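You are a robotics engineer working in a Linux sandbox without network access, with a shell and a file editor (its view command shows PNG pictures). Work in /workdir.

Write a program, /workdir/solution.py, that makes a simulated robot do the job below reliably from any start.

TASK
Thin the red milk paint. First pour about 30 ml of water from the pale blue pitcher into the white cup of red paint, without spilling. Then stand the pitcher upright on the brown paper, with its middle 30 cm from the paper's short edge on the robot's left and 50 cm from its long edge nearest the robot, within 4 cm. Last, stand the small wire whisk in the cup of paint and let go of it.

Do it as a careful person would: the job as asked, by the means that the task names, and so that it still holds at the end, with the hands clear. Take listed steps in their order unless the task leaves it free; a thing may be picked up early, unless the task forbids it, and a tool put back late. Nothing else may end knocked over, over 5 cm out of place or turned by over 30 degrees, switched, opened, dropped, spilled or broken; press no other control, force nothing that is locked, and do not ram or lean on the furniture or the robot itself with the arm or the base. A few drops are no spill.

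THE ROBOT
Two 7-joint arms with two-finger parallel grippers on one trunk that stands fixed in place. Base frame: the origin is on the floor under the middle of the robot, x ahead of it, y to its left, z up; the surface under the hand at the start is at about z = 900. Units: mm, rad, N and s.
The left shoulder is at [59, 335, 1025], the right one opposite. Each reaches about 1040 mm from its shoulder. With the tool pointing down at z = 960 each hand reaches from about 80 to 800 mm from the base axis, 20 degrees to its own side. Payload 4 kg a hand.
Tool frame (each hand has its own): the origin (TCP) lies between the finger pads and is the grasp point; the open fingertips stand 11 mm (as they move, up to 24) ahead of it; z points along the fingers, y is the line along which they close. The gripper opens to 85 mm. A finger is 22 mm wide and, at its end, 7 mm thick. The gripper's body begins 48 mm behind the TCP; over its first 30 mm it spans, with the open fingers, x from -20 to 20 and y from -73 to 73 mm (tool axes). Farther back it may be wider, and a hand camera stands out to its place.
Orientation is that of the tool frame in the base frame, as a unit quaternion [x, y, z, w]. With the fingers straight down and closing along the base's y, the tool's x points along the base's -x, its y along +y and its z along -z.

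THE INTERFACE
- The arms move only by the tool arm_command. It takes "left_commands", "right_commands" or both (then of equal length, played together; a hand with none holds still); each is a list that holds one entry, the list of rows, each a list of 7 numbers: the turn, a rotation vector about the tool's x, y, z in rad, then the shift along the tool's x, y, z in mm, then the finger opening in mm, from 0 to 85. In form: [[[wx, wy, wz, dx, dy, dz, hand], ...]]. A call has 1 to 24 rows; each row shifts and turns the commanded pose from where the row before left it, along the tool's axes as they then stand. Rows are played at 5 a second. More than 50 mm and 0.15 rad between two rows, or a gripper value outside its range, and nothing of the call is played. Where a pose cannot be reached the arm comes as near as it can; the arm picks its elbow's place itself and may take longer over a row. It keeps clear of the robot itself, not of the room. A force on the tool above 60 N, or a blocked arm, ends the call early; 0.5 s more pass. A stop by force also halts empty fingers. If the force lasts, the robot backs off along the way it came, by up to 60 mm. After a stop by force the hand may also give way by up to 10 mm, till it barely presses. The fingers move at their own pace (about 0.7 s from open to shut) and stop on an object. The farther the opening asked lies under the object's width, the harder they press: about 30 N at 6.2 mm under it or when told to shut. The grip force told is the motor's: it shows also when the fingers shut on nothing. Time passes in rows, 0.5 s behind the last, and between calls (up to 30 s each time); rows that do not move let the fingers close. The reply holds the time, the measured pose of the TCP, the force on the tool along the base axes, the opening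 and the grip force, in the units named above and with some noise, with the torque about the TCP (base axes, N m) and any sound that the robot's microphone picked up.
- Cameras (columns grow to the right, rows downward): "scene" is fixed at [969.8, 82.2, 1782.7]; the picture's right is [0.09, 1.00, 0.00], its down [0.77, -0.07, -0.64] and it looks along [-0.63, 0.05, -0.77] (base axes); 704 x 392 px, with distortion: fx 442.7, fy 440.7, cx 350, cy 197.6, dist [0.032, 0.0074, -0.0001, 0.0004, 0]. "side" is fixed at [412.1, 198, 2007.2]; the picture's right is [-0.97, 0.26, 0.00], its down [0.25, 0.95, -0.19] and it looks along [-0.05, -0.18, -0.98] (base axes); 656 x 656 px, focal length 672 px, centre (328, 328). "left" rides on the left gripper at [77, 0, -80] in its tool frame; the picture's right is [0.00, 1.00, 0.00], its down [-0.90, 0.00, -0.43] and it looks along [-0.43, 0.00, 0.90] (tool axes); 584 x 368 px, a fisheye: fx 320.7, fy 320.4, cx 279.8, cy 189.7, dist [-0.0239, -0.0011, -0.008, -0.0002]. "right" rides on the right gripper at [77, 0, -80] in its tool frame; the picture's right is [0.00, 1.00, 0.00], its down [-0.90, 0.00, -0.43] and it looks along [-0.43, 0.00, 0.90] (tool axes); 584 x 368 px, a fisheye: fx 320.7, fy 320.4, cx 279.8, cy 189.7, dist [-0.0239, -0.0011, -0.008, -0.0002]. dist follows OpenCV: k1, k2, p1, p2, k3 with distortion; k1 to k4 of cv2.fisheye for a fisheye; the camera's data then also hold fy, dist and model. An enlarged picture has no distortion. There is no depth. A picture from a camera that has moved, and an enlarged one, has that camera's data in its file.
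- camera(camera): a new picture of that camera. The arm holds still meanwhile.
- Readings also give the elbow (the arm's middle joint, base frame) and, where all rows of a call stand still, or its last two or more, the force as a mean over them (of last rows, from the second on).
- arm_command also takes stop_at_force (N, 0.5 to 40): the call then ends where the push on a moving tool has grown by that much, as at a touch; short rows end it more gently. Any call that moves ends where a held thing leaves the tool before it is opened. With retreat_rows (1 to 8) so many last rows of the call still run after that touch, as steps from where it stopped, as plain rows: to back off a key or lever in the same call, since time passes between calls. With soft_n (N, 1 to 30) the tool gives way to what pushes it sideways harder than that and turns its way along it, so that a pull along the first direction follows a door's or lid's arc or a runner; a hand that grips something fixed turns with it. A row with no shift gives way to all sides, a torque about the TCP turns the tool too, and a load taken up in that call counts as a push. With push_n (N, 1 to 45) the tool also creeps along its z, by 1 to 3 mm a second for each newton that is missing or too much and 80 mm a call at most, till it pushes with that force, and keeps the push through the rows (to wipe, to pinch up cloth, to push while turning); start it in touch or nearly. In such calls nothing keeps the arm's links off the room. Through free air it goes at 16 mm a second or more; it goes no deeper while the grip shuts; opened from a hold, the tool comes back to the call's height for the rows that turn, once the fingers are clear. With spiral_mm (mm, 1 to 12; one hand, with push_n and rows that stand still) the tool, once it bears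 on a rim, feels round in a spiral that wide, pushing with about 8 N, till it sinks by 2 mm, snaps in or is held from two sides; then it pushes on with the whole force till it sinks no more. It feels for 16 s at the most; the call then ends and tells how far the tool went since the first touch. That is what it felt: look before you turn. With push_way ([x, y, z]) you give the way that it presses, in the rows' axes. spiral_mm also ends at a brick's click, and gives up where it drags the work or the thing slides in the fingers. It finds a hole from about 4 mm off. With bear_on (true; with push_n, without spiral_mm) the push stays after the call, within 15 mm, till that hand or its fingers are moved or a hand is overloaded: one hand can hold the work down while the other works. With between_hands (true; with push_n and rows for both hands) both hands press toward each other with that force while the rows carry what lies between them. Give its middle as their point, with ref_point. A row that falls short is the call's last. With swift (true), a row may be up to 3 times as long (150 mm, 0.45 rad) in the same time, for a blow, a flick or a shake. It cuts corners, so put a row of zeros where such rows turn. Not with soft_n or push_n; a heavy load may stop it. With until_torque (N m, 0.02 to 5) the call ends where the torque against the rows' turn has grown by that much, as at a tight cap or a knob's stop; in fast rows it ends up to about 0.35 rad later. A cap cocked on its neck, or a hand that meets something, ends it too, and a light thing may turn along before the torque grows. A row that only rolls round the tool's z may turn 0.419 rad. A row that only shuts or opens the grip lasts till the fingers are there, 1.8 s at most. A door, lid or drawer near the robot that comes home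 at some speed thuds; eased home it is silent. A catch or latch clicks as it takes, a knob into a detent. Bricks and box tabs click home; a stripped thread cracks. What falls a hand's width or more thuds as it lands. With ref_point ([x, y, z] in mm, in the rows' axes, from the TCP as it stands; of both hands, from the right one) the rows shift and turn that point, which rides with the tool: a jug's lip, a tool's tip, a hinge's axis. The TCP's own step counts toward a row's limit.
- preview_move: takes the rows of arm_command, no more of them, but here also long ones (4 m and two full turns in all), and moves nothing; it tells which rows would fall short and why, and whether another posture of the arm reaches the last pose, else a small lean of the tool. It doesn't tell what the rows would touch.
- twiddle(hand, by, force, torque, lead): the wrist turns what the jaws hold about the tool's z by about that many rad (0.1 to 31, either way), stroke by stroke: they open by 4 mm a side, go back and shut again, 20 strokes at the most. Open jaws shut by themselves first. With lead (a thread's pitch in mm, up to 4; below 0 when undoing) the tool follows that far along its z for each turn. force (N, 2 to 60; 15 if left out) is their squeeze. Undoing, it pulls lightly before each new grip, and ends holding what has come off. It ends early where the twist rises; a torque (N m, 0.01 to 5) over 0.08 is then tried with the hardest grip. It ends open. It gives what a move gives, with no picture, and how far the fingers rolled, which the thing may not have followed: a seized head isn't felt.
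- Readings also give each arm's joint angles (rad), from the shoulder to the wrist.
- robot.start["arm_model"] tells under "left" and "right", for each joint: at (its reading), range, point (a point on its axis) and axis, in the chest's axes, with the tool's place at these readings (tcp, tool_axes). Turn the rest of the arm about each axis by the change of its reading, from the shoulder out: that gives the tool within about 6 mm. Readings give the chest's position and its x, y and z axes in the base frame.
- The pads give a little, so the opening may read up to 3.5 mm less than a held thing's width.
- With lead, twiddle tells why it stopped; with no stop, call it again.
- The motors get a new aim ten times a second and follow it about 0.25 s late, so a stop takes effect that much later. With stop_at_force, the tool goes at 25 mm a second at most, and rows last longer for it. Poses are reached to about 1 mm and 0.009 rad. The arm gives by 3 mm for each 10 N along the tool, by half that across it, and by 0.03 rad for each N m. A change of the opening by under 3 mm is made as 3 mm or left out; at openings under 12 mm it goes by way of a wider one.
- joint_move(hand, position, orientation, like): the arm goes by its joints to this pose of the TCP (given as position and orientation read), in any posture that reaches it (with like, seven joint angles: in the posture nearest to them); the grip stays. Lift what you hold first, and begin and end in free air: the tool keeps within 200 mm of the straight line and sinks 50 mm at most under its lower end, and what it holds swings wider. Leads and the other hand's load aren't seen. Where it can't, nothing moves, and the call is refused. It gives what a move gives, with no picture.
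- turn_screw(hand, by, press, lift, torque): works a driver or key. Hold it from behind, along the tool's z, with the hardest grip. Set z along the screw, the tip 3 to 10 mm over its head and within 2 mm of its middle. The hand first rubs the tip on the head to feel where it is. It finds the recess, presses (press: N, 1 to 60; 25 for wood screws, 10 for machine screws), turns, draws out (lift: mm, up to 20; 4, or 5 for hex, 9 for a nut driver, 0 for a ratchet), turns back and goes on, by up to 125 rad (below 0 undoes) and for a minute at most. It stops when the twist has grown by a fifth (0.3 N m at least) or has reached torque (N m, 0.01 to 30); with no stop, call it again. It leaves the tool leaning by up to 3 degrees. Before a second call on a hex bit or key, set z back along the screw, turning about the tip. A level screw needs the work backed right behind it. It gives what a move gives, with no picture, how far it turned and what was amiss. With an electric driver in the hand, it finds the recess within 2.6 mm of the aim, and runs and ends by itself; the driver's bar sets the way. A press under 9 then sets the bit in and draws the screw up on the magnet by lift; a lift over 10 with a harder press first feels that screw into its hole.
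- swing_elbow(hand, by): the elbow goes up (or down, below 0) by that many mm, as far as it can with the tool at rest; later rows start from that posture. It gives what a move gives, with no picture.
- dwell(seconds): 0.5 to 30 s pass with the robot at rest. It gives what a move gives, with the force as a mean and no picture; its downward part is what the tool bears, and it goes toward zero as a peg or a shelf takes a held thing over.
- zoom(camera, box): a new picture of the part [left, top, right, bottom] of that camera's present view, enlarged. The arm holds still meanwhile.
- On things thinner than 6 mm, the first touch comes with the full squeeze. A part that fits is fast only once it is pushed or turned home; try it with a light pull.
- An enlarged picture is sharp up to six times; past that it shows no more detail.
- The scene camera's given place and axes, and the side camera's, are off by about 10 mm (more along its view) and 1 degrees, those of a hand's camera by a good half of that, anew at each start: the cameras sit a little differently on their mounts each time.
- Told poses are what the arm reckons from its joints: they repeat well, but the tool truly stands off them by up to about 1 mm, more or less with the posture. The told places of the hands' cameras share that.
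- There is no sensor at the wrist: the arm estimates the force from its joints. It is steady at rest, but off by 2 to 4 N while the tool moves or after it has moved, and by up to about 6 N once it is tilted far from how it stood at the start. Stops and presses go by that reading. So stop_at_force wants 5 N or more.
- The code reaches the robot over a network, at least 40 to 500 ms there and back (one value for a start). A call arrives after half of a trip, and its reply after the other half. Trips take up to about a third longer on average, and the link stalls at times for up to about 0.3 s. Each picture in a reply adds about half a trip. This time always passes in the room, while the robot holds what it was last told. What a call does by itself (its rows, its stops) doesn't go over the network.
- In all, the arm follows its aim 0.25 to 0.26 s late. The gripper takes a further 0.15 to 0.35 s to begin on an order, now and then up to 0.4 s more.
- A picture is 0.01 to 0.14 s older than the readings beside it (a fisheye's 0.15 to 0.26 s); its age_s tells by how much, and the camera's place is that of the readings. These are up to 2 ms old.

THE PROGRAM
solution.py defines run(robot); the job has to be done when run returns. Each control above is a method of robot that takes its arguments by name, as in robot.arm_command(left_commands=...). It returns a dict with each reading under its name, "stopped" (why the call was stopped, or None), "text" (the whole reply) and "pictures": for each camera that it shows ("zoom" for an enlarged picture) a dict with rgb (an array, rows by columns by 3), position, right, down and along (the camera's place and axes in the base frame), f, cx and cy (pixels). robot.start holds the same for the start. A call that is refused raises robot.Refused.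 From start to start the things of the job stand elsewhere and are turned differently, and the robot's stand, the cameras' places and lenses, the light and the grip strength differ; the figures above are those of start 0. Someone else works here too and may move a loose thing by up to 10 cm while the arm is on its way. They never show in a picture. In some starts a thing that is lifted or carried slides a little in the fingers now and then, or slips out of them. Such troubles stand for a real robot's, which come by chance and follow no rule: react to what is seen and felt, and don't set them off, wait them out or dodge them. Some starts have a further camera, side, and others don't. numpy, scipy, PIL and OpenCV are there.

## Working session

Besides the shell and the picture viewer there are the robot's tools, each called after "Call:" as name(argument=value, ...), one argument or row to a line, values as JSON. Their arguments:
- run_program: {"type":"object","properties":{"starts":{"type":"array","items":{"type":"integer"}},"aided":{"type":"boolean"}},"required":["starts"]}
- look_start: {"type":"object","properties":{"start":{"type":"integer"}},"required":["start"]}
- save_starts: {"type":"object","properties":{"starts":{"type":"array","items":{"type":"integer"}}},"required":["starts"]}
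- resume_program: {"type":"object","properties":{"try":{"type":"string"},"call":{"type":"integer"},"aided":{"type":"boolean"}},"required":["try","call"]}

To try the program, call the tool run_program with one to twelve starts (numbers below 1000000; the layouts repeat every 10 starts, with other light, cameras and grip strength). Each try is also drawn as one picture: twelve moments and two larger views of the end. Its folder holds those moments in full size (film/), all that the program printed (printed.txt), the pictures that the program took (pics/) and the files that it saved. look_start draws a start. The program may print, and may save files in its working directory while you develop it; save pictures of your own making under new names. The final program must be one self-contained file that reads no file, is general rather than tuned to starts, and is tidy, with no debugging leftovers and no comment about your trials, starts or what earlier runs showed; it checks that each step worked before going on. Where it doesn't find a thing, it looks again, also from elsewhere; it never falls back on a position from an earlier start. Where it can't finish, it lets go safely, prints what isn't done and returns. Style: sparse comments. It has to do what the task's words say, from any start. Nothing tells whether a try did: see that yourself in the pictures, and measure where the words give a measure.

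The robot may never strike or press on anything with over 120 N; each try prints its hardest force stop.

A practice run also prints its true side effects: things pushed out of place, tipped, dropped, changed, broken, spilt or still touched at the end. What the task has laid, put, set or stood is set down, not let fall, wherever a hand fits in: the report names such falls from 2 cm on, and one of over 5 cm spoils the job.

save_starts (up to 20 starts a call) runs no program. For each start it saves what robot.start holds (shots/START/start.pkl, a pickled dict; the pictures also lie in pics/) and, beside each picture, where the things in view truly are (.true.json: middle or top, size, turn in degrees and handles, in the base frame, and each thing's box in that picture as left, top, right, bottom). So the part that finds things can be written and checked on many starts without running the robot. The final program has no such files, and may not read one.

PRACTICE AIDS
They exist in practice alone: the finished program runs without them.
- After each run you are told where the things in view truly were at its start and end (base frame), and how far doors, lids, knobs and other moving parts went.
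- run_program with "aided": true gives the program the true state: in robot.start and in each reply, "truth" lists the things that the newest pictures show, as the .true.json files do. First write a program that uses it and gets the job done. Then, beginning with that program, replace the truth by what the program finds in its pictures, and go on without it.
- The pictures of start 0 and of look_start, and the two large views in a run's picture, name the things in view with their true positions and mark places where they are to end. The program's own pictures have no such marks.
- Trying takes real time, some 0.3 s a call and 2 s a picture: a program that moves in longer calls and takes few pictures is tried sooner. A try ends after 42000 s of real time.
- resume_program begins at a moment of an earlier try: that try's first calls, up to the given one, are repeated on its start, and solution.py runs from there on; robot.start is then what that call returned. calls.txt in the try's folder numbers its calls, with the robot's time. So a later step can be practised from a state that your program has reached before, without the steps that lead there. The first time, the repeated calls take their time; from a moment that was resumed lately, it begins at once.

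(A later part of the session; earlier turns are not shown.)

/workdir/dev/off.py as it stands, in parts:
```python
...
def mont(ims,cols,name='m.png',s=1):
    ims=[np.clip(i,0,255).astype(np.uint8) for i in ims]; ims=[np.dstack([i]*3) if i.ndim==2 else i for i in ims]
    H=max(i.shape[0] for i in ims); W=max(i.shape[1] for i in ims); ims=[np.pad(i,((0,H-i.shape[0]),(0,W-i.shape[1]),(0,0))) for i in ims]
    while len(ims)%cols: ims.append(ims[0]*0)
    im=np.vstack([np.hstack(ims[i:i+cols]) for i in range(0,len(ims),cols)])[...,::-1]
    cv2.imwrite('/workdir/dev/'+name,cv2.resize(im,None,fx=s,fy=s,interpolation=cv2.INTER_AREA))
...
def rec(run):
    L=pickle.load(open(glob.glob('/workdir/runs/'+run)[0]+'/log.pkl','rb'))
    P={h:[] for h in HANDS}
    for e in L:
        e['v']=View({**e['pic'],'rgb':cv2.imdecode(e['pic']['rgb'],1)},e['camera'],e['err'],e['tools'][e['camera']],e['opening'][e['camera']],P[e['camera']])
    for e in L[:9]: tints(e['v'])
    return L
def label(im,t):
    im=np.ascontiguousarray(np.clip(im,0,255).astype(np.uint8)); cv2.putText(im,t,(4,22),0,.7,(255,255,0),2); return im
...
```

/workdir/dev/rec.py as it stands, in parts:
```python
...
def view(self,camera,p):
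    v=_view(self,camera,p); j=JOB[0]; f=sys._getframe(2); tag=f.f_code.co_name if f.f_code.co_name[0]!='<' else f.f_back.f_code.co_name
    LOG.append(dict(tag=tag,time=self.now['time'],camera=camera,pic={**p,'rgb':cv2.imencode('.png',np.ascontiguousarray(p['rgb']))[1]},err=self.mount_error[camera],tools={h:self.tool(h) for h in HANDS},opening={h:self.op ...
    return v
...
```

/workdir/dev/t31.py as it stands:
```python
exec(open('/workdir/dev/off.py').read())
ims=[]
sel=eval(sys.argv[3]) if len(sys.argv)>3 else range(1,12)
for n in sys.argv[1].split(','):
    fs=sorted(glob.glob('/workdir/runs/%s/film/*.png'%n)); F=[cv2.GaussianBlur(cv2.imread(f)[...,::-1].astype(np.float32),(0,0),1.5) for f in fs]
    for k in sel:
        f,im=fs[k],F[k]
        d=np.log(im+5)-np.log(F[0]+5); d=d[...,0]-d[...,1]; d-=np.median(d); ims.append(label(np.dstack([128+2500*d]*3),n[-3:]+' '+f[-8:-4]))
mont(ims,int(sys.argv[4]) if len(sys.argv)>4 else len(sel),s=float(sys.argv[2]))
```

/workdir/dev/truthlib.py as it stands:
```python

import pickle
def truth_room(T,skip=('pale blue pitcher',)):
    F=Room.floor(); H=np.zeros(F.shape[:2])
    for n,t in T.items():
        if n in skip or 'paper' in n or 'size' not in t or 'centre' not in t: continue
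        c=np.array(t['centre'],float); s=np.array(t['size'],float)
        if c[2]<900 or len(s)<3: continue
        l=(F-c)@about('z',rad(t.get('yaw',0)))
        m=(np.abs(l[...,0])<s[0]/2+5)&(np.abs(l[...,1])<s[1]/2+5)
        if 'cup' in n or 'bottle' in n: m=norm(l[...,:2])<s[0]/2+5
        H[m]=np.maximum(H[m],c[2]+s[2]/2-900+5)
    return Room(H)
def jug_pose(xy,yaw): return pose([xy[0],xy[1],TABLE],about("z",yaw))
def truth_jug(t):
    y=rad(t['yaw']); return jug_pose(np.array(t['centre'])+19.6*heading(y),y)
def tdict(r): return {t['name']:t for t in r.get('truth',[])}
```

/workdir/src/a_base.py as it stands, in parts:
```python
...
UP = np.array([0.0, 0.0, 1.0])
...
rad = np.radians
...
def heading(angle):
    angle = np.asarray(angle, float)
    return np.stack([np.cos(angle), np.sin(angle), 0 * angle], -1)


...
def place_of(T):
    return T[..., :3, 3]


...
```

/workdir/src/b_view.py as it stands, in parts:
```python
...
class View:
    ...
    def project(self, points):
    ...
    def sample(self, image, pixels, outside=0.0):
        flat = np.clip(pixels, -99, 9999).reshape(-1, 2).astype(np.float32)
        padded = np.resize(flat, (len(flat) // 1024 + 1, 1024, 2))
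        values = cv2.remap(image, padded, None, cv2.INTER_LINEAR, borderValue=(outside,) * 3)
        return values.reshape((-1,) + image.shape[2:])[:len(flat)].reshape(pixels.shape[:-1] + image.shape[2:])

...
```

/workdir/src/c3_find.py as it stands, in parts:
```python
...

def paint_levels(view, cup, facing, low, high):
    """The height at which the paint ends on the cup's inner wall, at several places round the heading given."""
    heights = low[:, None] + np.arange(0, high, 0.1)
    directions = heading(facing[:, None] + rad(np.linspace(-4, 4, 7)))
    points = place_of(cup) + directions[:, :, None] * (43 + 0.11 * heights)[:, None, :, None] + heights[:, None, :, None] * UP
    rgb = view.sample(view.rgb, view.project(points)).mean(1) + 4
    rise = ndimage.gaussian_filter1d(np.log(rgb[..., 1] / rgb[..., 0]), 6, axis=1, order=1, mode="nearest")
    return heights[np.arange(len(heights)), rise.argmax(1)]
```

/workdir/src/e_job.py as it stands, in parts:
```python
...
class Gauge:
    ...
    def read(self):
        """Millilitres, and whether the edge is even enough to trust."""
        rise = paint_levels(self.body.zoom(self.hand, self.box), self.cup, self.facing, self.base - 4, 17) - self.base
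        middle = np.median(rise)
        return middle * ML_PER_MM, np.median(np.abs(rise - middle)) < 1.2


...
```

```bash
cd /workdir; for D in runs/032_*; do echo "== $(cat $D/out.txt | head -1 | cut -c1-120)"; cat $D/out.txt | tail -n +2 | tr -s ' ' | cut -c1-70 | tr '\n' '|' | cut -c1-520; echo; done; cat dev/x1.py
```

```text
== {'lean': -10, 'release': 'fade'}
 15.1 [16/15.1] over| 22.2 [9/7.1] pressed F r-2 t-1 z19 z=985.6 cup 521,-185/108| 25.1 [3/2.9] bear F r-2 t-1 z18 z=985.8 cup 521,-185/108|STOP arm_command stopped in row 1 (left hand): the held thing left the| 39.9 [52/14.8] whisk 0 25 9.9| 49.3 [15/9.4] ready F r-2 t0 z20 z=986.3 cup 521,-185/107| 56.8 [21/7.5] touch -9.8~5.6 -0.2~0.2 F r-3 t0 z20 z=986.3 cup 521,-1| 64.4 [24/7.6] touch -6.2~10.5 -1.1~0.2 F r-3 t0 z20 z=986.3 cup 521,-| 72.1 [25/7.7] touch -6.5~1.7 -2.2~0.5 F r-3 t0 z20 z=986.3 cup 521,-1| 79.9 

== {'bearing': -80, 'pitch': 16, 'release': 'slow'}
 10.7 [12/10.7] over| 21.1 [16/10.4] pressed F r-1 t0 z18 z=985.4 cup 522,-184/108| 24.4 [4/3.3] bear F r-0 t-0 z19 z=985.3 cup 522,-184/108| 40.3 [58/15.9] whisk 165 -50 10.0| 45.5 [11/5.2] ready F r-1 t1 z19 z=985.7 cup 523,-184/108| 54.7 [38/9.2] touch -3.3~1.8 -2.9~1.7 F r-1 t1 z19 z=985.6 cup 523,-1| 63.9 [27/9.2] touch -5.5~2.9 -0.1~1.4 F r-1 t1 z19 z=985.6 cup 523,-1| 72.8 [41/8.9] touch -3.9~4.0 -5.5~4.8 F r-1 t1 z18 z=985.6 cup 523,-1| 82.0 [40/9.2] touch -6.2~1.3 -6.7~5.8 F r-2 t0 z19 z=985.6 cup 523,-1| 

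== {'pitch': 16, 'release': 'fade'}
 18.5 [19/18.5] over| 25.7 [9/7.2] pressed F r1 t-0 z19 z=985.7 cup 521,-184/108| 28.6 [4/2.9] bear F r1 t-0 z19 z=985.5 cup 521,-184/108|STOP arm_command stopped in row 10 (left hand): the force on the tool | 43.5 [54/14.9] whisk 0 25 10.0| 52.7 [16/9.2] ready F r-0 t0 z20 z=985.9 cup 521,-184/108| 60.3 [22/7.6] touch -4.5~0.3 -0.5~0.4 F r-0 t0 z20 z=985.9 cup 521,-1| 67.8 [35/7.5] touch -5.0~0.5 -5.2~0.2 F r-0 t0 z20 z=985.9 cup 521,-1| 75.4 [39/7.6] touch -6.7~0.5 -5.5~0.4 F r-1 t1 z20 z=985.9 cup 521,-1| 83.3 [

== {}
 18.2 [17/18.2] over| 24.5 [8/6.3] pressed F r-0 t-1 z17 z=985.7 cup 521,-184/108| 27.4 [3/2.9] bear F r1 t-2 z18 z=985.8 cup 521,-184/108| 41.0 [42/13.6] whisk 0 25 10.0| 50.4 [17/9.4] ready F r-0 t-1 z19 z=986.3 cup 521,-184/108| 58.0 [22/7.6] touch -5.2~7.3 -0.7~0.1 F r-1 t-1 z19 z=986.3 cup 521,-| 65.6 [23/7.6] touch -5.8~8.9 -1.6~0.3 F r-0 t-1 z19 z=986.3 cup 521,-| 73.2 [24/7.6] touch -6.9~2.2 -2.2~0.4 F r-0 t-1 z19 z=986.3 cup 521,-| 81.0 [24/7.8] touch -6.7~7.0 -2.7~0.3 F r-0 t-1 z19 z=986.3 cup 521,-| 88.5

== {'force': 30, 'release': 'fade'}
 14.8 [16/14.8] over| 24.5 [13/9.7] pressed F r-1 t-2 z29 z=985.6 cup 521,-184/108| 27.4 [3/2.9] bear F r-1 t-2 z30 z=985.7 cup 521,-184/108| 42.0 [54/14.6] whisk 0 25 9.9| 52.2 [17/10.2] ready F r-3 t-1 z32 z=986.8 cup 522,-184/108| 60.1 [23/7.9] touch -4.9~3.0 -0.6~0.4 F r-3 t-0 z32 z=986.8 cup 522,-| 67.6 [24/7.5] touch -6.1~7.0 -1.1~0.3 F r-3 t-0 z32 z=986.8 cup 522,-| 75.2 [37/7.6] touch -6.4~1.3 -4.6~0.7 F r-3 t-0 z32 z=986.8 cup 522,-| 82.7 [41/7.5] touch -6.7~1.2 -5.5~0.4 F r-3 t-0 z32 z=986.8 cup 522,-| 90

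== {'force': 40, 'release': 'slow'}
 16.0 [17/16.0] over| 30.4 [19/14.4] pressed F r-4 t-1 z43 z=985.4 cup 522,-183/108| 33.4 [3/3.0] bear F r-4 t-2 z41 z=985.6 cup 522,-183/108|STOP arm_command stopped in row 11 (left hand): the force on the tool | 49.1 [51/15.7] whisk 0 25 9.9| 58.8 [17/9.7] ready F r-5 t-0 z40 z=986.2 cup 522,-183/108| 67.9 [24/9.1] touch -5.1~0.2 -0.9~0.3 F r-5 t-0 z40 z=986.2 cup 522,-| 76.2 [25/8.3] touch -6.0~1.2 -1.3~0.3 F r-5 t0 z40 z=986.2 cup 522,-1| 84.6 [25/8.4] touch -6.8~0.3 -2.0~0.3 F r-5 t0 z40 z=986.2 cup 522,-1| 93

== {'force': 13, 'release': 'slow'}
 14.9 [15/14.9] over| 20.7 [8/5.8] pressed F r-0 t1 z12 z=986.1 cup 522,-184/108| 23.6 [3/2.9] bear F r0 t1 z13 z=986.3 cup 522,-184/108|STOP arm_command stopped in row 11 (left hand): the force on the tool | 39.8 [45/16.2] whisk 0 25 10.1| 49.1 [16/9.3] ready F r-0 t1 z14 z=986.6 cup 522,-184/108| 57.3 [33/8.2] touch -5.3~1.2 -4.1~0.2 F r0 t1 z14 z=986.6 cup 522,-18| 65.2 [46/7.9] touch -11.6~3.7 -4.7~0.9 F r0 t2 z14 z=986.6 cup 522,-1| 73.0 [52/7.8] touch -12.5~2.6 -5.3~0.7 F r0 t2 z14 z=986.6 cup 522,-1| 80.8 [3

== {'lean': 12, 'release': 'fade'}
 13.4 [15/13.4] over| 25.9 [17/12.5] pressed F r3 t0 z20 z=986.0 cup 522,-184/108| 29.5 [4/3.6] bear F r2 t0 z18 z=986.2 cup 522,-184/108| 46.7 [52/17.2] whisk 0 25 9.9| 57.4 [20/10.7] ready F r2 t0 z17 z=986.2 cup 522,-184/108| 68.4 [34/11.0] touch -5.8~2.4 -4.1~0.7 F r2 t0 z17 z=986.3 cup 522,-1| 78.9 [27/10.5] touch -6.9~1.7 -1.6~0.7 F r2 t0 z17 z=986.2 cup 522,-1| 89.5 [41/10.6] touch -7.0~6.5 -6.8~0.6 F r2 t0 z17 z=986.2 cup 522,-1|100.1 [43/10.6] touch -8.5~1.6 -7.0~0.4 F r2 t1 z17 z=986.2 cup 522,-1|109.8 [7

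== {'force': 30, 'lean': 12, 'release': 'slow'}
 16.4 [16/16.4] over| 27.7 [14/11.3] pressed F r6 t-1 z32 z=985.9 cup 522,-183/108| 30.9 [4/3.2] bear F r5 t0 z28 z=986.1 cup 522,-183/108| 48.0 [58/17.1] whisk 0 50 9.9| 58.2 [19/10.2] ready F r3 t-0 z31 z=986.3 cup 522,-183/108| 67.7 [24/9.5] touch 1.9~7.6 -0.6~0.1 F r3 t-0 z31 z=986.3 cup 522,-18| 76.9 [27/9.2] touch -6.1~8.9 -1.7~0.2 F r3 t-0 z31 z=986.3 cup 522,-1| 85.4 [28/8.5] touch -7.1~12.7 -1.6~0.2 F r3 t-0 z31 z=986.2 cup 522,-| 94.0 [28/8.6] touch 2.6~10.8 -2.3~0.2 F r3 t0 z30 z=986.2 cup 522,-18|102.1 

== {'bear': False}
 15.6 [15/15.6] over| 21.7 [9/6.1] pressed F r-1 t-1 z18 z=987.9 cup 521,-184/108| 36.2 [47/14.5] whisk 0 25 9.9| 46.4 [15/10.2] ready F r-1 t-1 z20 z=988.7 cup 521,-184/108| 55.1 [24/8.7] touch -5.6~1.2 -0.5~0.6 F r-2 t-1 z20 z=988.7 cup 521,-| 63.2 [24/8.1] touch -6.0~1.2 -1.3~0.2 F r-2 t-1 z20 z=988.7 cup 521,-| 71.3 [25/8.1] touch -6.3~1.3 -1.8~0.4 F r-2 t-1 z20 z=988.7 cup 521,-| 79.4 [25/8.1] touch -6.3~1.1 -2.7~0.7 F r-2 t-1 z20 z=988.7 cup 521,-| 87.8 [78/8.4] dip -8.9~0.6 F r-1 t-1 z21 z=988.7 cup 521,-185

== {'force': 30, 'bear': False, 'release': 'slow'}
 17.0 [18/17.0] over| 29.4 [14/12.4] pressed F r2 t-1 z29 z=985.5 cup 522,-183/108| 46.0 [60/16.6] whisk 0 25 9.9| 56.0 [19/10.0] ready F r0 t0 z33 z=986.2 cup 522,-184/108| 66.0 [26/10.0] touch -6.6~1.4 -1.5~0.2 F r0 t0 z34 z=986.2 cup 522,-1| 75.0 [26/9.0] touch -6.5~2.0 -1.7~0.3 F r0 t-0 z34 z=986.2 cup 522,-1| 84.2 [27/9.2] touch -7.2~1.2 -2.3~0.2 F r0 t-0 z33 z=986.2 cup 522,-1| 94.6 [30/10.4] touch -8.0~2.0 -2.8~0.5 F r0 t-0 z33 z=986.2 cup 522,-|103.0 [69/8.4] dip -8.1~0.4 F r0 t-0 z33 z=986.2 cup 522,-184/1

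== {'pitch': 28}
 10.8 [13/10.8] over| 21.4 [37/10.6] pressed F r-2 t-0 z19 z=983.1 cup 520,-187/107| 24.6 [4/3.2] bear F r-1 t-0 z18 z=983.3 cup 520,-187/107|STOP arm_command stopped in row 1 (left hand): the held thing left the| 40.4 [65/15.8] whisk 0 25 10.1| 51.6 [23/11.2] ready F r-1 t0 z20 z=983.6 cup 520,-187/107| 60.0 [25/8.4] touch -5.2~1.5 -0.7~0.5 F r-1 t0 z20 z=983.6 cup 520,-1| 68.6 [27/8.6] touch -4.6~1.9 -0.7~0.7 F r-2 t0 z20 z=983.6 cup 520,-1| 77.3 [29/8.7] touch 0.4~6.7 -0.5~1.7 F r-2 t0 z20 z=983.8 cup 520,-18| 8

DEFAULT=dict(force=19,pitch=8,lean=0,bear=True,bearing=-120,release='old',touches=4)
def bear(j,force,lean,rows=4):
    b=j.body; h=j.holder; way=-UP*np.cos(lean)-heading(j.hold.bearing)*np.sin(lean)
    b.call('arm_command',**{h+'_commands':[[[0,0,0,0,0,0,b.asked[h]]]*rows]},push_n=float(np.clip(force-j.f0@way,1,45)),push_way=(way@axes_of(b.tool(h))).tolist(),bear_on=True)
def state(j):
    f=j.body.force(j.holder)-j.f0; c=TRUTH['paint cup']; return 'F r%.0f t%.0f z%.0f z=%.1f cup %d,%d/%d'%(f@heading(j.hold.bearing),f@heading(j.hold.bearing+np.pi/2),f[2],j.body.tool(j.holder)[2,3],*c['centre'][:2],c['yaw'])
def experiment(j,V):
    b=j.body; lean=rad(V['lean']); stain(j,'start')
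    def press():
        j.f0=b.force(j.holder); j.fine=Fine(j); say('over')
        for _ in range(24):
            f=(b.force(j.holder)-j.f0)[2]
            if f>V['force']-2: break
            b.shift(j.holder,-1.5*UP-(f>4)*heading(j.hold.bearing)*np.tan(lean)*1.5,2)
        say('pressed',state(j))
        if V['bear']: bear(j,V['force'],lean); b.wait(1); say('bear',state(j))
    j.press=press
    j.hold_cup(one_hold(j,V['bearing'],V['pitch']))
    def plan(ways,whisk):
        ways=dips(b.arms['left'],ways,whisk,j.at['cup'],j.room('left','whisk')); return ways(handle_clears(ways.handle,j.hold.bearing))
    way=j.planned('whisk',plan); stain(j,'taken'); say('whisk',D(way.handle),D(way.roll),b.opening('left'))
    j.move('left',way.path[:-1]@j.grip,22); fine=Fine(j); say('ready',state(j))
    at=lambda above: whisk_in_cup(j.at['cup'],way.handle,way.roll,above)@j.grip
    for k in range(V['touches']):
        j.move('left',[at(31)],10); a=fine.read(); j.move('left',[at(60)],10); b.wait(4); say('touch',a,fine.read(),state(j)); stain(j,'touch')
    j.move('left',[at(0)],6); b.wait(4); say('dip',fine.read(),state(j)); stain(j,'dip')
    j.held=None; b.set_fingers('left',25); j.withdraw('left',70); b.wait(4); say('let go',fine.read(),state(j)); b.wait(10); say('waited',fine.read()); stain(j,'let go')
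    if V['release']=='fade':
        for f in(12,7,3): bear(j,f,lean,8); say('fade',state(j))
    b.shift(j.holder,14*UP,1 if V['release']!='slow' else .4); say('lifted',state(j)); b.wait(5); say('end',state(j)); stain(j,'end')
```

```bash
cd /workdir; ls runs/034_start124/film | tr '\n' ' '; python dev/t31.py 034_start124 0.45 "(5,6,7,8,9,10,11)" 4; cp dev/m.png dev/m1.png; python - <<'P'
import cv2,glob,numpy as np
fs=sorted(glob.glob('/workdir/runs/034_start124/film/*.png'))
ims=[cv2.resize(cv2.imread(fs[k]),None,fx=.45,fy=.45,interpolation=cv2.INTER_AREA) for k in (5,6,7,8,9,10,11,0)]
a=np.vstack([np.hstack(ims[:4]),np.hstack(ims[4:])]); b=cv2.imread('/workdir/dev/m1.png'); b=cv2.resize(b,(a.shape[1],a.shape[0]))
cv2.imwrite('/workdir/dev/m.png',np.vstack([a,b]))
P
```

```text
00_0s.png 01_20s.png 02_41s.png 03_70s.png 04_96s.png 05_120s.png 06_142s.png 07_171s.png 08_209s.png 09_234s.png 10_277s.png 11_321s.png 
```

View /workdir/dev/m.png

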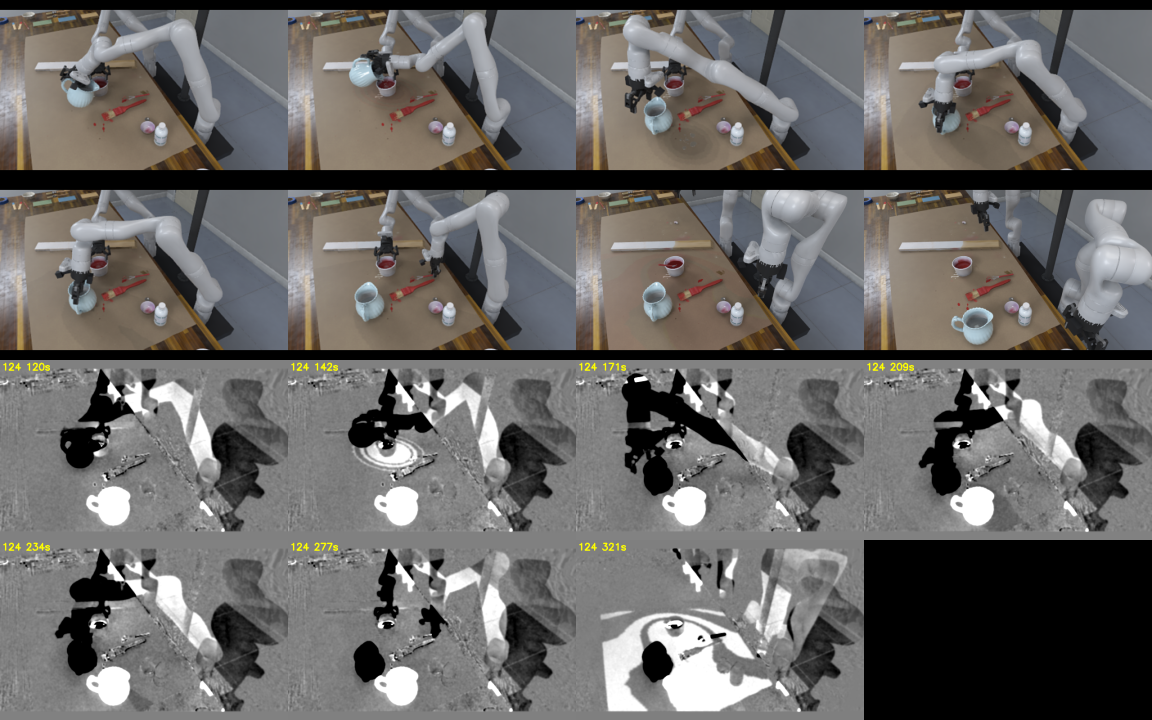

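```bash
cd /workdir; cat > dev/t36.py <<'P'
exec(open('/workdir/dev/off.py').read())
def levels(view, cup, facing, low, high):
    heights = low[:, None] + np.arange(0, high, 0.05)
    directions = heading(facing[:, None] + rad(np.linspace(-4, 4, 9)))
    points = place_of(cup) + directions[:, :, None] * (43 + 0.11 * heights)[:, None, :, None] + heights[:, None, :, None] * UP
    light = np.log(np.median(view.sample(view.rgb, view.project(points)),1) + 4).sum(-1)
    rise = ndimage.gaussian_filter1d(light, 10, axis=1, order=1, mode="nearest")
    return heights[np.arange(len(heights)), rise.argmax(1)]
for run in sys.argv[1].split(','):
    L=[e for e in rec(run) if e['tag'] in('read','__init__') and e['v'].model is None]
    cup=L[0]['at']['cup']; facing=L[0]['bearing']+np.pi+rad(np.arange(-45,46,9.)); out=[]
    for f in (paint_levels,levels):
        rough=np.median(f(L[0]['v'],cup,facing,np.full(11,22.),40)); base=f(L[0]['v'],cup,facing,np.full(11,rough-5),10); o='%.1f~%.1f:'%(rough,np.median(np.abs(base-np.median(base))))
        for e in L[1:][-10:]:
            r=(f(e['v'],cup,facing,base-4,14)-base)*6.9; m=np.median(r); o+=' %5.1f~%3.1f'%(m,np.median(np.abs(r-m)))
        print(run[-3:],o)
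P
python dev/t36.py 034_start120,034_start121,034_start122,034_start123,034_start124,034_start125,034_start126,034_start127,034_start128,034_start129,030_start118
```

```text
120 42.3~0.2:  -0.7~0.7  -0.7~0.7  -1.4~0.7  -4.8~0.7  -2.1~0.7   3.5~2.8  20.0~0.7  25.5~0.7  38.6~0.7  43.5~0.7
120 42.4~0.1:   0.0~0.7  -0.3~0.7  -1.0~0.3  -5.2~0.3  -2.1~0.3   3.5~1.4  20.4~0.7  25.5~0.3  38.3~0.3  43.5~0.3
121 41.2~0.4:   0.7~0.7   0.7~0.7  -6.9~2.8  -2.8~2.1   0.7~9.7  13.1~13.1  24.2~6.2  29.7~1.4  36.6~0.0
121 41.3~0.3:   0.3~0.3   0.3~0.3  -5.5~5.2  -4.5~1.4   1.7~2.1  13.1~2.4  24.5~16.2  29.3~0.7  36.6~0.3
122 41.3~0.1:   0.7~0.7   0.7~0.7   0.7~0.7   6.2~24.2   0.0~4.8  23.5~17.2  23.5~11.0  31.1~8.3  56.6~6.2  31.1~1.4
122 41.3~0.0:   0.3~0.3   0.3~0.3   0.7~0.3  -5.9~13.1   1.7~1.4   1.4~8.3  24.8~2.1  41.4~6.9  38.6~16.2  40.7~1.4
123 42.4~0.3:   0.0~0.7   0.0~0.7   0.0~0.7   2.1~1.4   4.8~1.4  19.3~0.7  26.9~1.4  36.6~1.4  44.2~0.7
123 42.4~0.2:   0.0~0.7   0.3~0.7   0.0~0.7   1.7~0.3   6.6~1.7  20.0~0.3  27.6~0.7  38.0~1.0  44.9~0.3
124 41.5~0.1:  -0.7~7.6   0.7~0.7   0.7~1.4   1.4~1.4  -2.1~2.8   2.8~4.1  18.6~0.7  24.8~2.1  32.4~2.1  38.0~0.7
124 41.5~0.1:  -8.6~7.6  -0.7~1.0  -0.7~1.4   0.3~1.4  -4.8~1.7   3.1~3.1  19.0~0.7  25.2~0.3  32.4~0.7  37.6~0.3
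125 41.4~0.4:  -0.7~0.7  -1.4~0.0  -0.7~0.7  -2.1~0.7   9.0~1.4  20.7~0.7  26.2~0.7  38.6~1.4  45.5~0.7
125 41.5~0.4:  -1.0~0.3  -1.0~0.0  -1.4~0.3  -3.1~0.7   9.7~1.0  21.4~1.0  26.6~0.3  39.0~1.0  45.2~0.3
126 41.7~0.3:   2.8~2.1   2.1~2.1   2.1~2.1   2.1~1.4  -1.4~1.4   8.3~2.8  18.6~13.8  24.2~0.7  35.2~1.4  42.8~0.7
126 41.7~0.1:  -1.7~1.0  -2.1~1.0  -0.7~0.7  -1.4~0.7  -4.1~1.0   8.3~1.7  19.0~2.1  25.2~1.0  34.8~0.7  42.1~0.3
127 42.3~0.1:   0.0~0.7   0.0~0.7   0.7~0.7   5.5~1.4  -6.2~1.4  17.9~11.0  37.3~7.6  23.5~0.7
127 42.4~0.1:  -0.7~0.3   0.0~0.3   0.0~0.3   4.5~5.5   0.7~2.4   4.8~12.8   5.9~7.9  23.1~0.7
128 41.8~0.1:   0.0~0.0   0.0~0.0   0.0~0.0   0.0~0.0   2.1~0.7  15.2~1.4  38.0~1.4  47.6~0.7
128 41.9~0.1:  -0.3~0.3  -0.3~0.3  -0.7~0.3   0.0~0.0   1.7~0.7  15.5~1.0  38.0~0.7  48.0~0.3
129 42.1~0.1:   0.0~0.0   0.0~0.7   0.7~0.0   0.7~0.7  -9.0~2.1   1.4~0.7  -2.1~0.7   9.7~2.1  29.7~0.7  39.3~0.0
129 42.1~0.1:  -0.3~0.3  -0.3~0.7   0.3~0.3   0.0~0.3  -7.9~5.5   0.7~0.7  -2.4~0.7   9.7~2.4  29.7~0.7  39.0~0.3
118 42.0~0.1:  -1.4~0.0  -1.4~0.7  -1.4~0.0  -1.4~0.0  -1.4~0.0  -2.1~0.7   2.1~12.4  -9.7~2.8  -2.1~2.1  26.9~9.0
118 42.0~0.1:  -1.7~0.0  -1.7~0.3  -1.7~0.3  -1.7~0.0  -1.7~0.3  -1.7~0.3 -19.3~2.8  -6.2~7.6   0.0~3.1   2.4~4.8
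```

```bash
cd /workdir; cat > dev/t37.py <<'P'
exec(open('/workdir/dev/off.py').read())
ims=[]
for run,sel in eval(sys.argv[1]):
    L=[e for e in rec(run) if e['tag'] in('read','__init__') and e['v'].model is None]
    cup=L[0]['at']['cup']; f=L[0]['bearing']+np.pi+rad(np.arange(49,-49,-.25)); h=np.arange(58,34,-.15)
    P=place_of(cup)+heading(f)[None]*(43+.11*h)[:,None,None]+h[:,None,None]*UP
    for k in sel:
        e=L[k]; im=np.clip(e['v'].sample(e['v'].rgb,e['v'].project(P))*1.7,0,255)
        for z in (42,46.3): im[np.abs(h-z).argmin(),::8]=(0,255,0)
        ims.append(label(im,'%s %.1f'%(run[-3:],e['time'])))
mont(ims,4,s=1)
P
python dev/t37.py "[('034_start127',(-5,-4,-3,-2,-1,0)),('034_start122',(-7,-6,-5,-4,-3,-2,-1)),('030_start118',(-4,-3,-2,-1)),('034_start121',(-5,-4,-3))]"
```

```text
(no output)
```

View /workdir/dev/m.png

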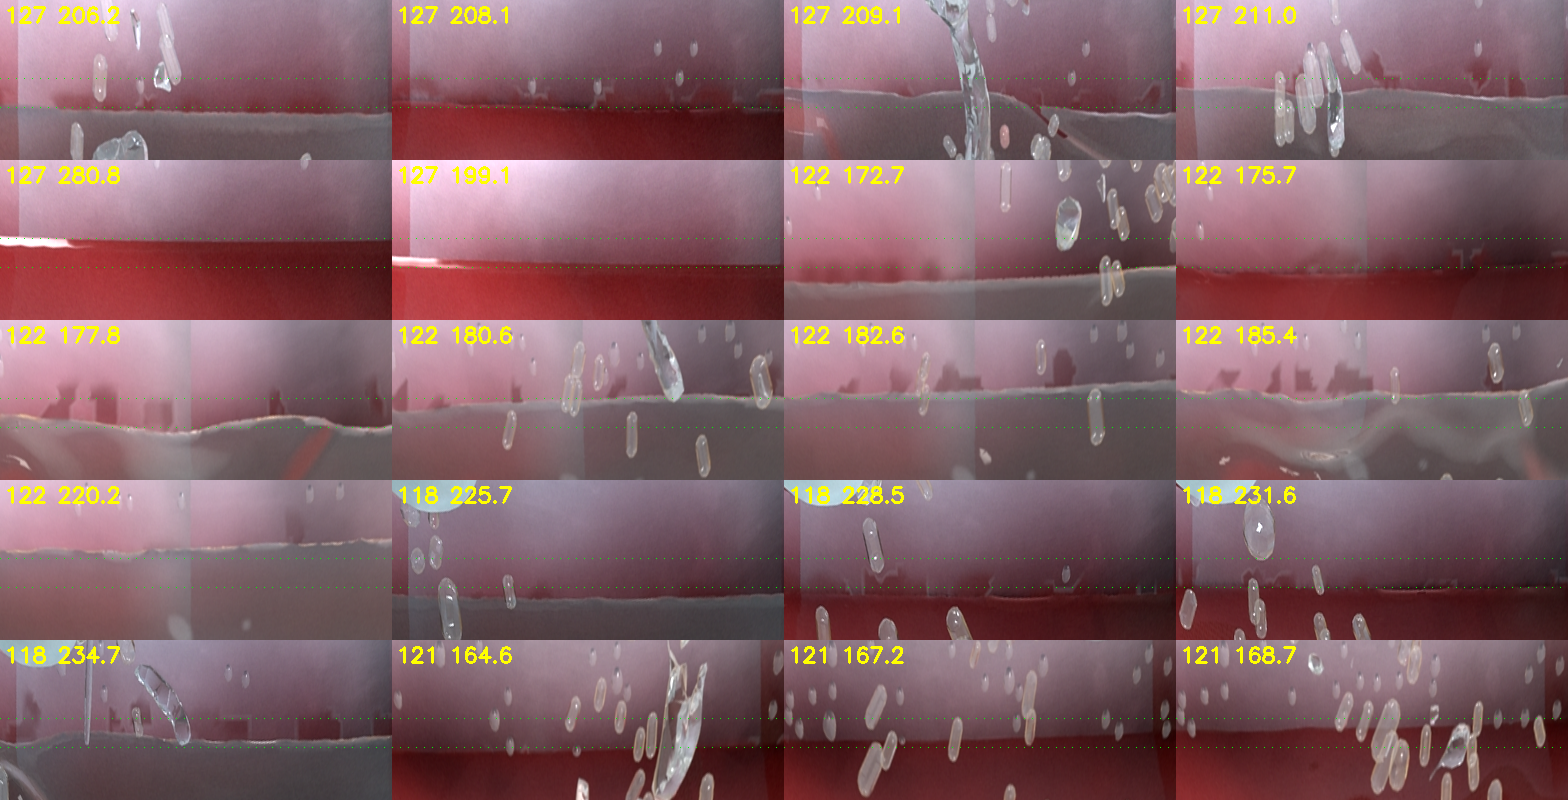

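```bash
cd /workdir; python - <<'P'
s=open('src/c3_find.py').read()
a=s.index('def paint_levels')
s=s[:a]+'''def paint_levels(view, cup, facing, low, high):
    """The height at which the liquid ends on the cup's inner wall, at several headings. Paint is redder than the
    wall, water on top of it less so."""
    heights = low[:, None] + np.arange(0, high, 0.05)
    directions = heading(facing[:, None] + rad(np.linspace(-4, 4, 15)))
    points = place_of(cup) + directions[:, :, None] * (43 + 0.11 * heights)[:, None, :, None] + heights[:, None, :, None] * UP
    rgb = view.sample(view.rgb, view.project(points)) + 4
    redness = np.median(np.log(rgb[..., 0] / rgb[..., 1]), 1)
    sign = -1 if np.percentile(redness[:, :40], 75) > 0.55 else 1
    edge = sign * ndimage.gaussian_filter1d(redness, 10, axis=1, order=1, mode="nearest")
    return heights[np.arange(len(heights)), edge.argmax(1)]
'''
open('src/c3_find.py','w').write(s)
P
cat > dev/t36.py <<'P'
exec(open('/workdir/dev/off.py').read())
for run in sorted(glob.glob('/workdir/runs/'+sys.argv[1]+'/log.pkl')):
    run=run.split('/')[-2]; L=[e for e in rec(run) if e['tag'] in('read','__init__') and e['v'].model is None]
    if not L: continue
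    cup=L[0]['at']['cup']; facing=L[0]['bearing']+np.pi+rad(np.arange(-45,46,9.)); f=paint_levels
    rough=np.median(f(L[0]['v'],cup,facing,np.full(11,22.),40)); base=f(L[0]['v'],cup,facing,np.full(11,rough-5),10); o='%.1f~%.1f:'%(rough,np.median(np.abs(base-np.median(base))))
    for e in L[1:][-int(sys.argv[2]):]:
        r=(f(e['v'],cup,facing,base-4,14)-base)*6.9; m=np.median(r); o+=' %5.1f~%3.1f'%(m,np.median(np.abs(r-m)))
    print(run[-3:],o)
P
python dev/t36.py "03[04]_*" 10
```

```text
111 42.0~0.2:  -0.7~0.3  -0.7~0.0  -0.7~0.3  -0.3~0.3  -0.3~0.3  -9.7~2.4  -5.9~1.4  -1.4~1.0   9.7~0.3  26.9~0.7
112 41.6~0.5:  -1.4~0.7  -1.7~0.3 -10.7~2.1  -1.7~0.7  -5.2~0.7  -3.5~0.7  -1.0~0.7   5.9~0.3  16.2~1.0  29.7~0.7
114 42.5~0.1:   0.0~0.3  -0.7~0.3  -0.7~0.3  -0.7~0.3  -0.7~0.3   0.0~0.3  -4.1~0.7   3.8~0.3  14.5~0.3  31.7~0.3
115 42.5~0.2:   0.0~0.3   0.0~0.3   0.0~0.3  -4.5~0.3  -2.8~0.3  -2.4~0.3  -0.3~0.7   2.8~0.0  13.1~0.3  31.1~0.7
116 41.9~0.2:  -0.7~0.7  -1.4~0.7  -0.7~0.3  -5.5~0.7  -2.4~0.7  -1.4~1.4   1.0~1.0   4.5~0.3  19.0~0.7  30.7~0.7
117 42.1~0.1: -11.0~1.0  -0.7~0.3  -5.9~0.7   0.0~0.3  -5.9~0.3  -0.7~0.7   0.7~0.3   5.2~0.3  15.9~0.3  32.1~0.3
118 42.0~0.1:  -1.7~0.0  -1.7~0.3  -1.7~0.3  -1.7~0.3  -1.7~0.3  -1.7~0.3 -10.7~0.7  -7.6~4.8  -1.0~2.1   9.3~1.7
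119 40.3~0.2:   0.0~0.0   0.0~0.0   0.0~0.3   0.0~0.3  -4.5~0.7  -2.8~0.7  -1.4~0.3   3.1~1.0  15.5~0.7  30.7~0.7
120 42.3~0.1:  -0.3~0.7  -0.3~0.7  -0.7~0.7  -4.8~0.7  -2.1~0.3   3.8~1.7  20.4~0.3  25.5~0.3  38.6~0.3  43.8~0.7
121 41.2~0.4:   0.7~0.7   0.7~0.3  -6.9~2.8  -3.1~1.7   2.1~2.1  13.5~2.4  24.8~15.5  29.3~0.7  36.6~0.3
122 41.2~0.1:   0.3~0.3   0.3~0.3   0.3~0.0  -9.3~2.1  -0.3~4.8  10.7~5.9  32.4~2.4  41.7~1.4  42.1~4.1  44.9~2.1
123 42.4~0.3:   0.0~1.0   0.3~0.7   0.0~1.0   2.1~1.4   6.2~1.4  19.7~0.3  26.9~0.7  37.3~0.7  44.5~0.3
124 41.5~0.1:  -1.7~7.9   0.0~0.7   0.3~1.0   1.0~0.7  -2.4~2.1   2.8~2.8  19.0~0.7  25.2~0.7  32.4~0.7  37.6~0.3
125 41.4~0.4:  -0.7~0.7  -1.4~0.3  -1.0~0.7  -2.4~1.4  10.0~1.4  21.4~1.0  26.6~0.7  38.6~1.0  45.2~0.3
126 41.7~0.4:   2.4~1.0   1.4~1.4   2.1~1.4   2.1~1.0  -2.4~1.0   8.3~2.4  19.3~2.1  24.5~1.7  35.5~0.3  42.4~0.7
127 42.4~0.1:   0.0~0.3   0.3~0.3   0.7~0.3  -9.0~0.7  -6.6~1.0   6.6~13.5  14.8~6.2  22.8~0.7
128 41.8~0.1:  -0.7~0.0  -0.3~0.3  -0.3~0.3   0.0~0.3   2.1~0.3  15.5~1.4  37.6~0.7  47.6~0.3
129 42.1~0.1:  -0.3~0.3   0.0~0.3   0.3~0.3   0.3~0.7  -9.0~2.4   1.0~0.3  -2.4~0.3   9.7~1.0  29.7~0.3  39.0~0.3
```

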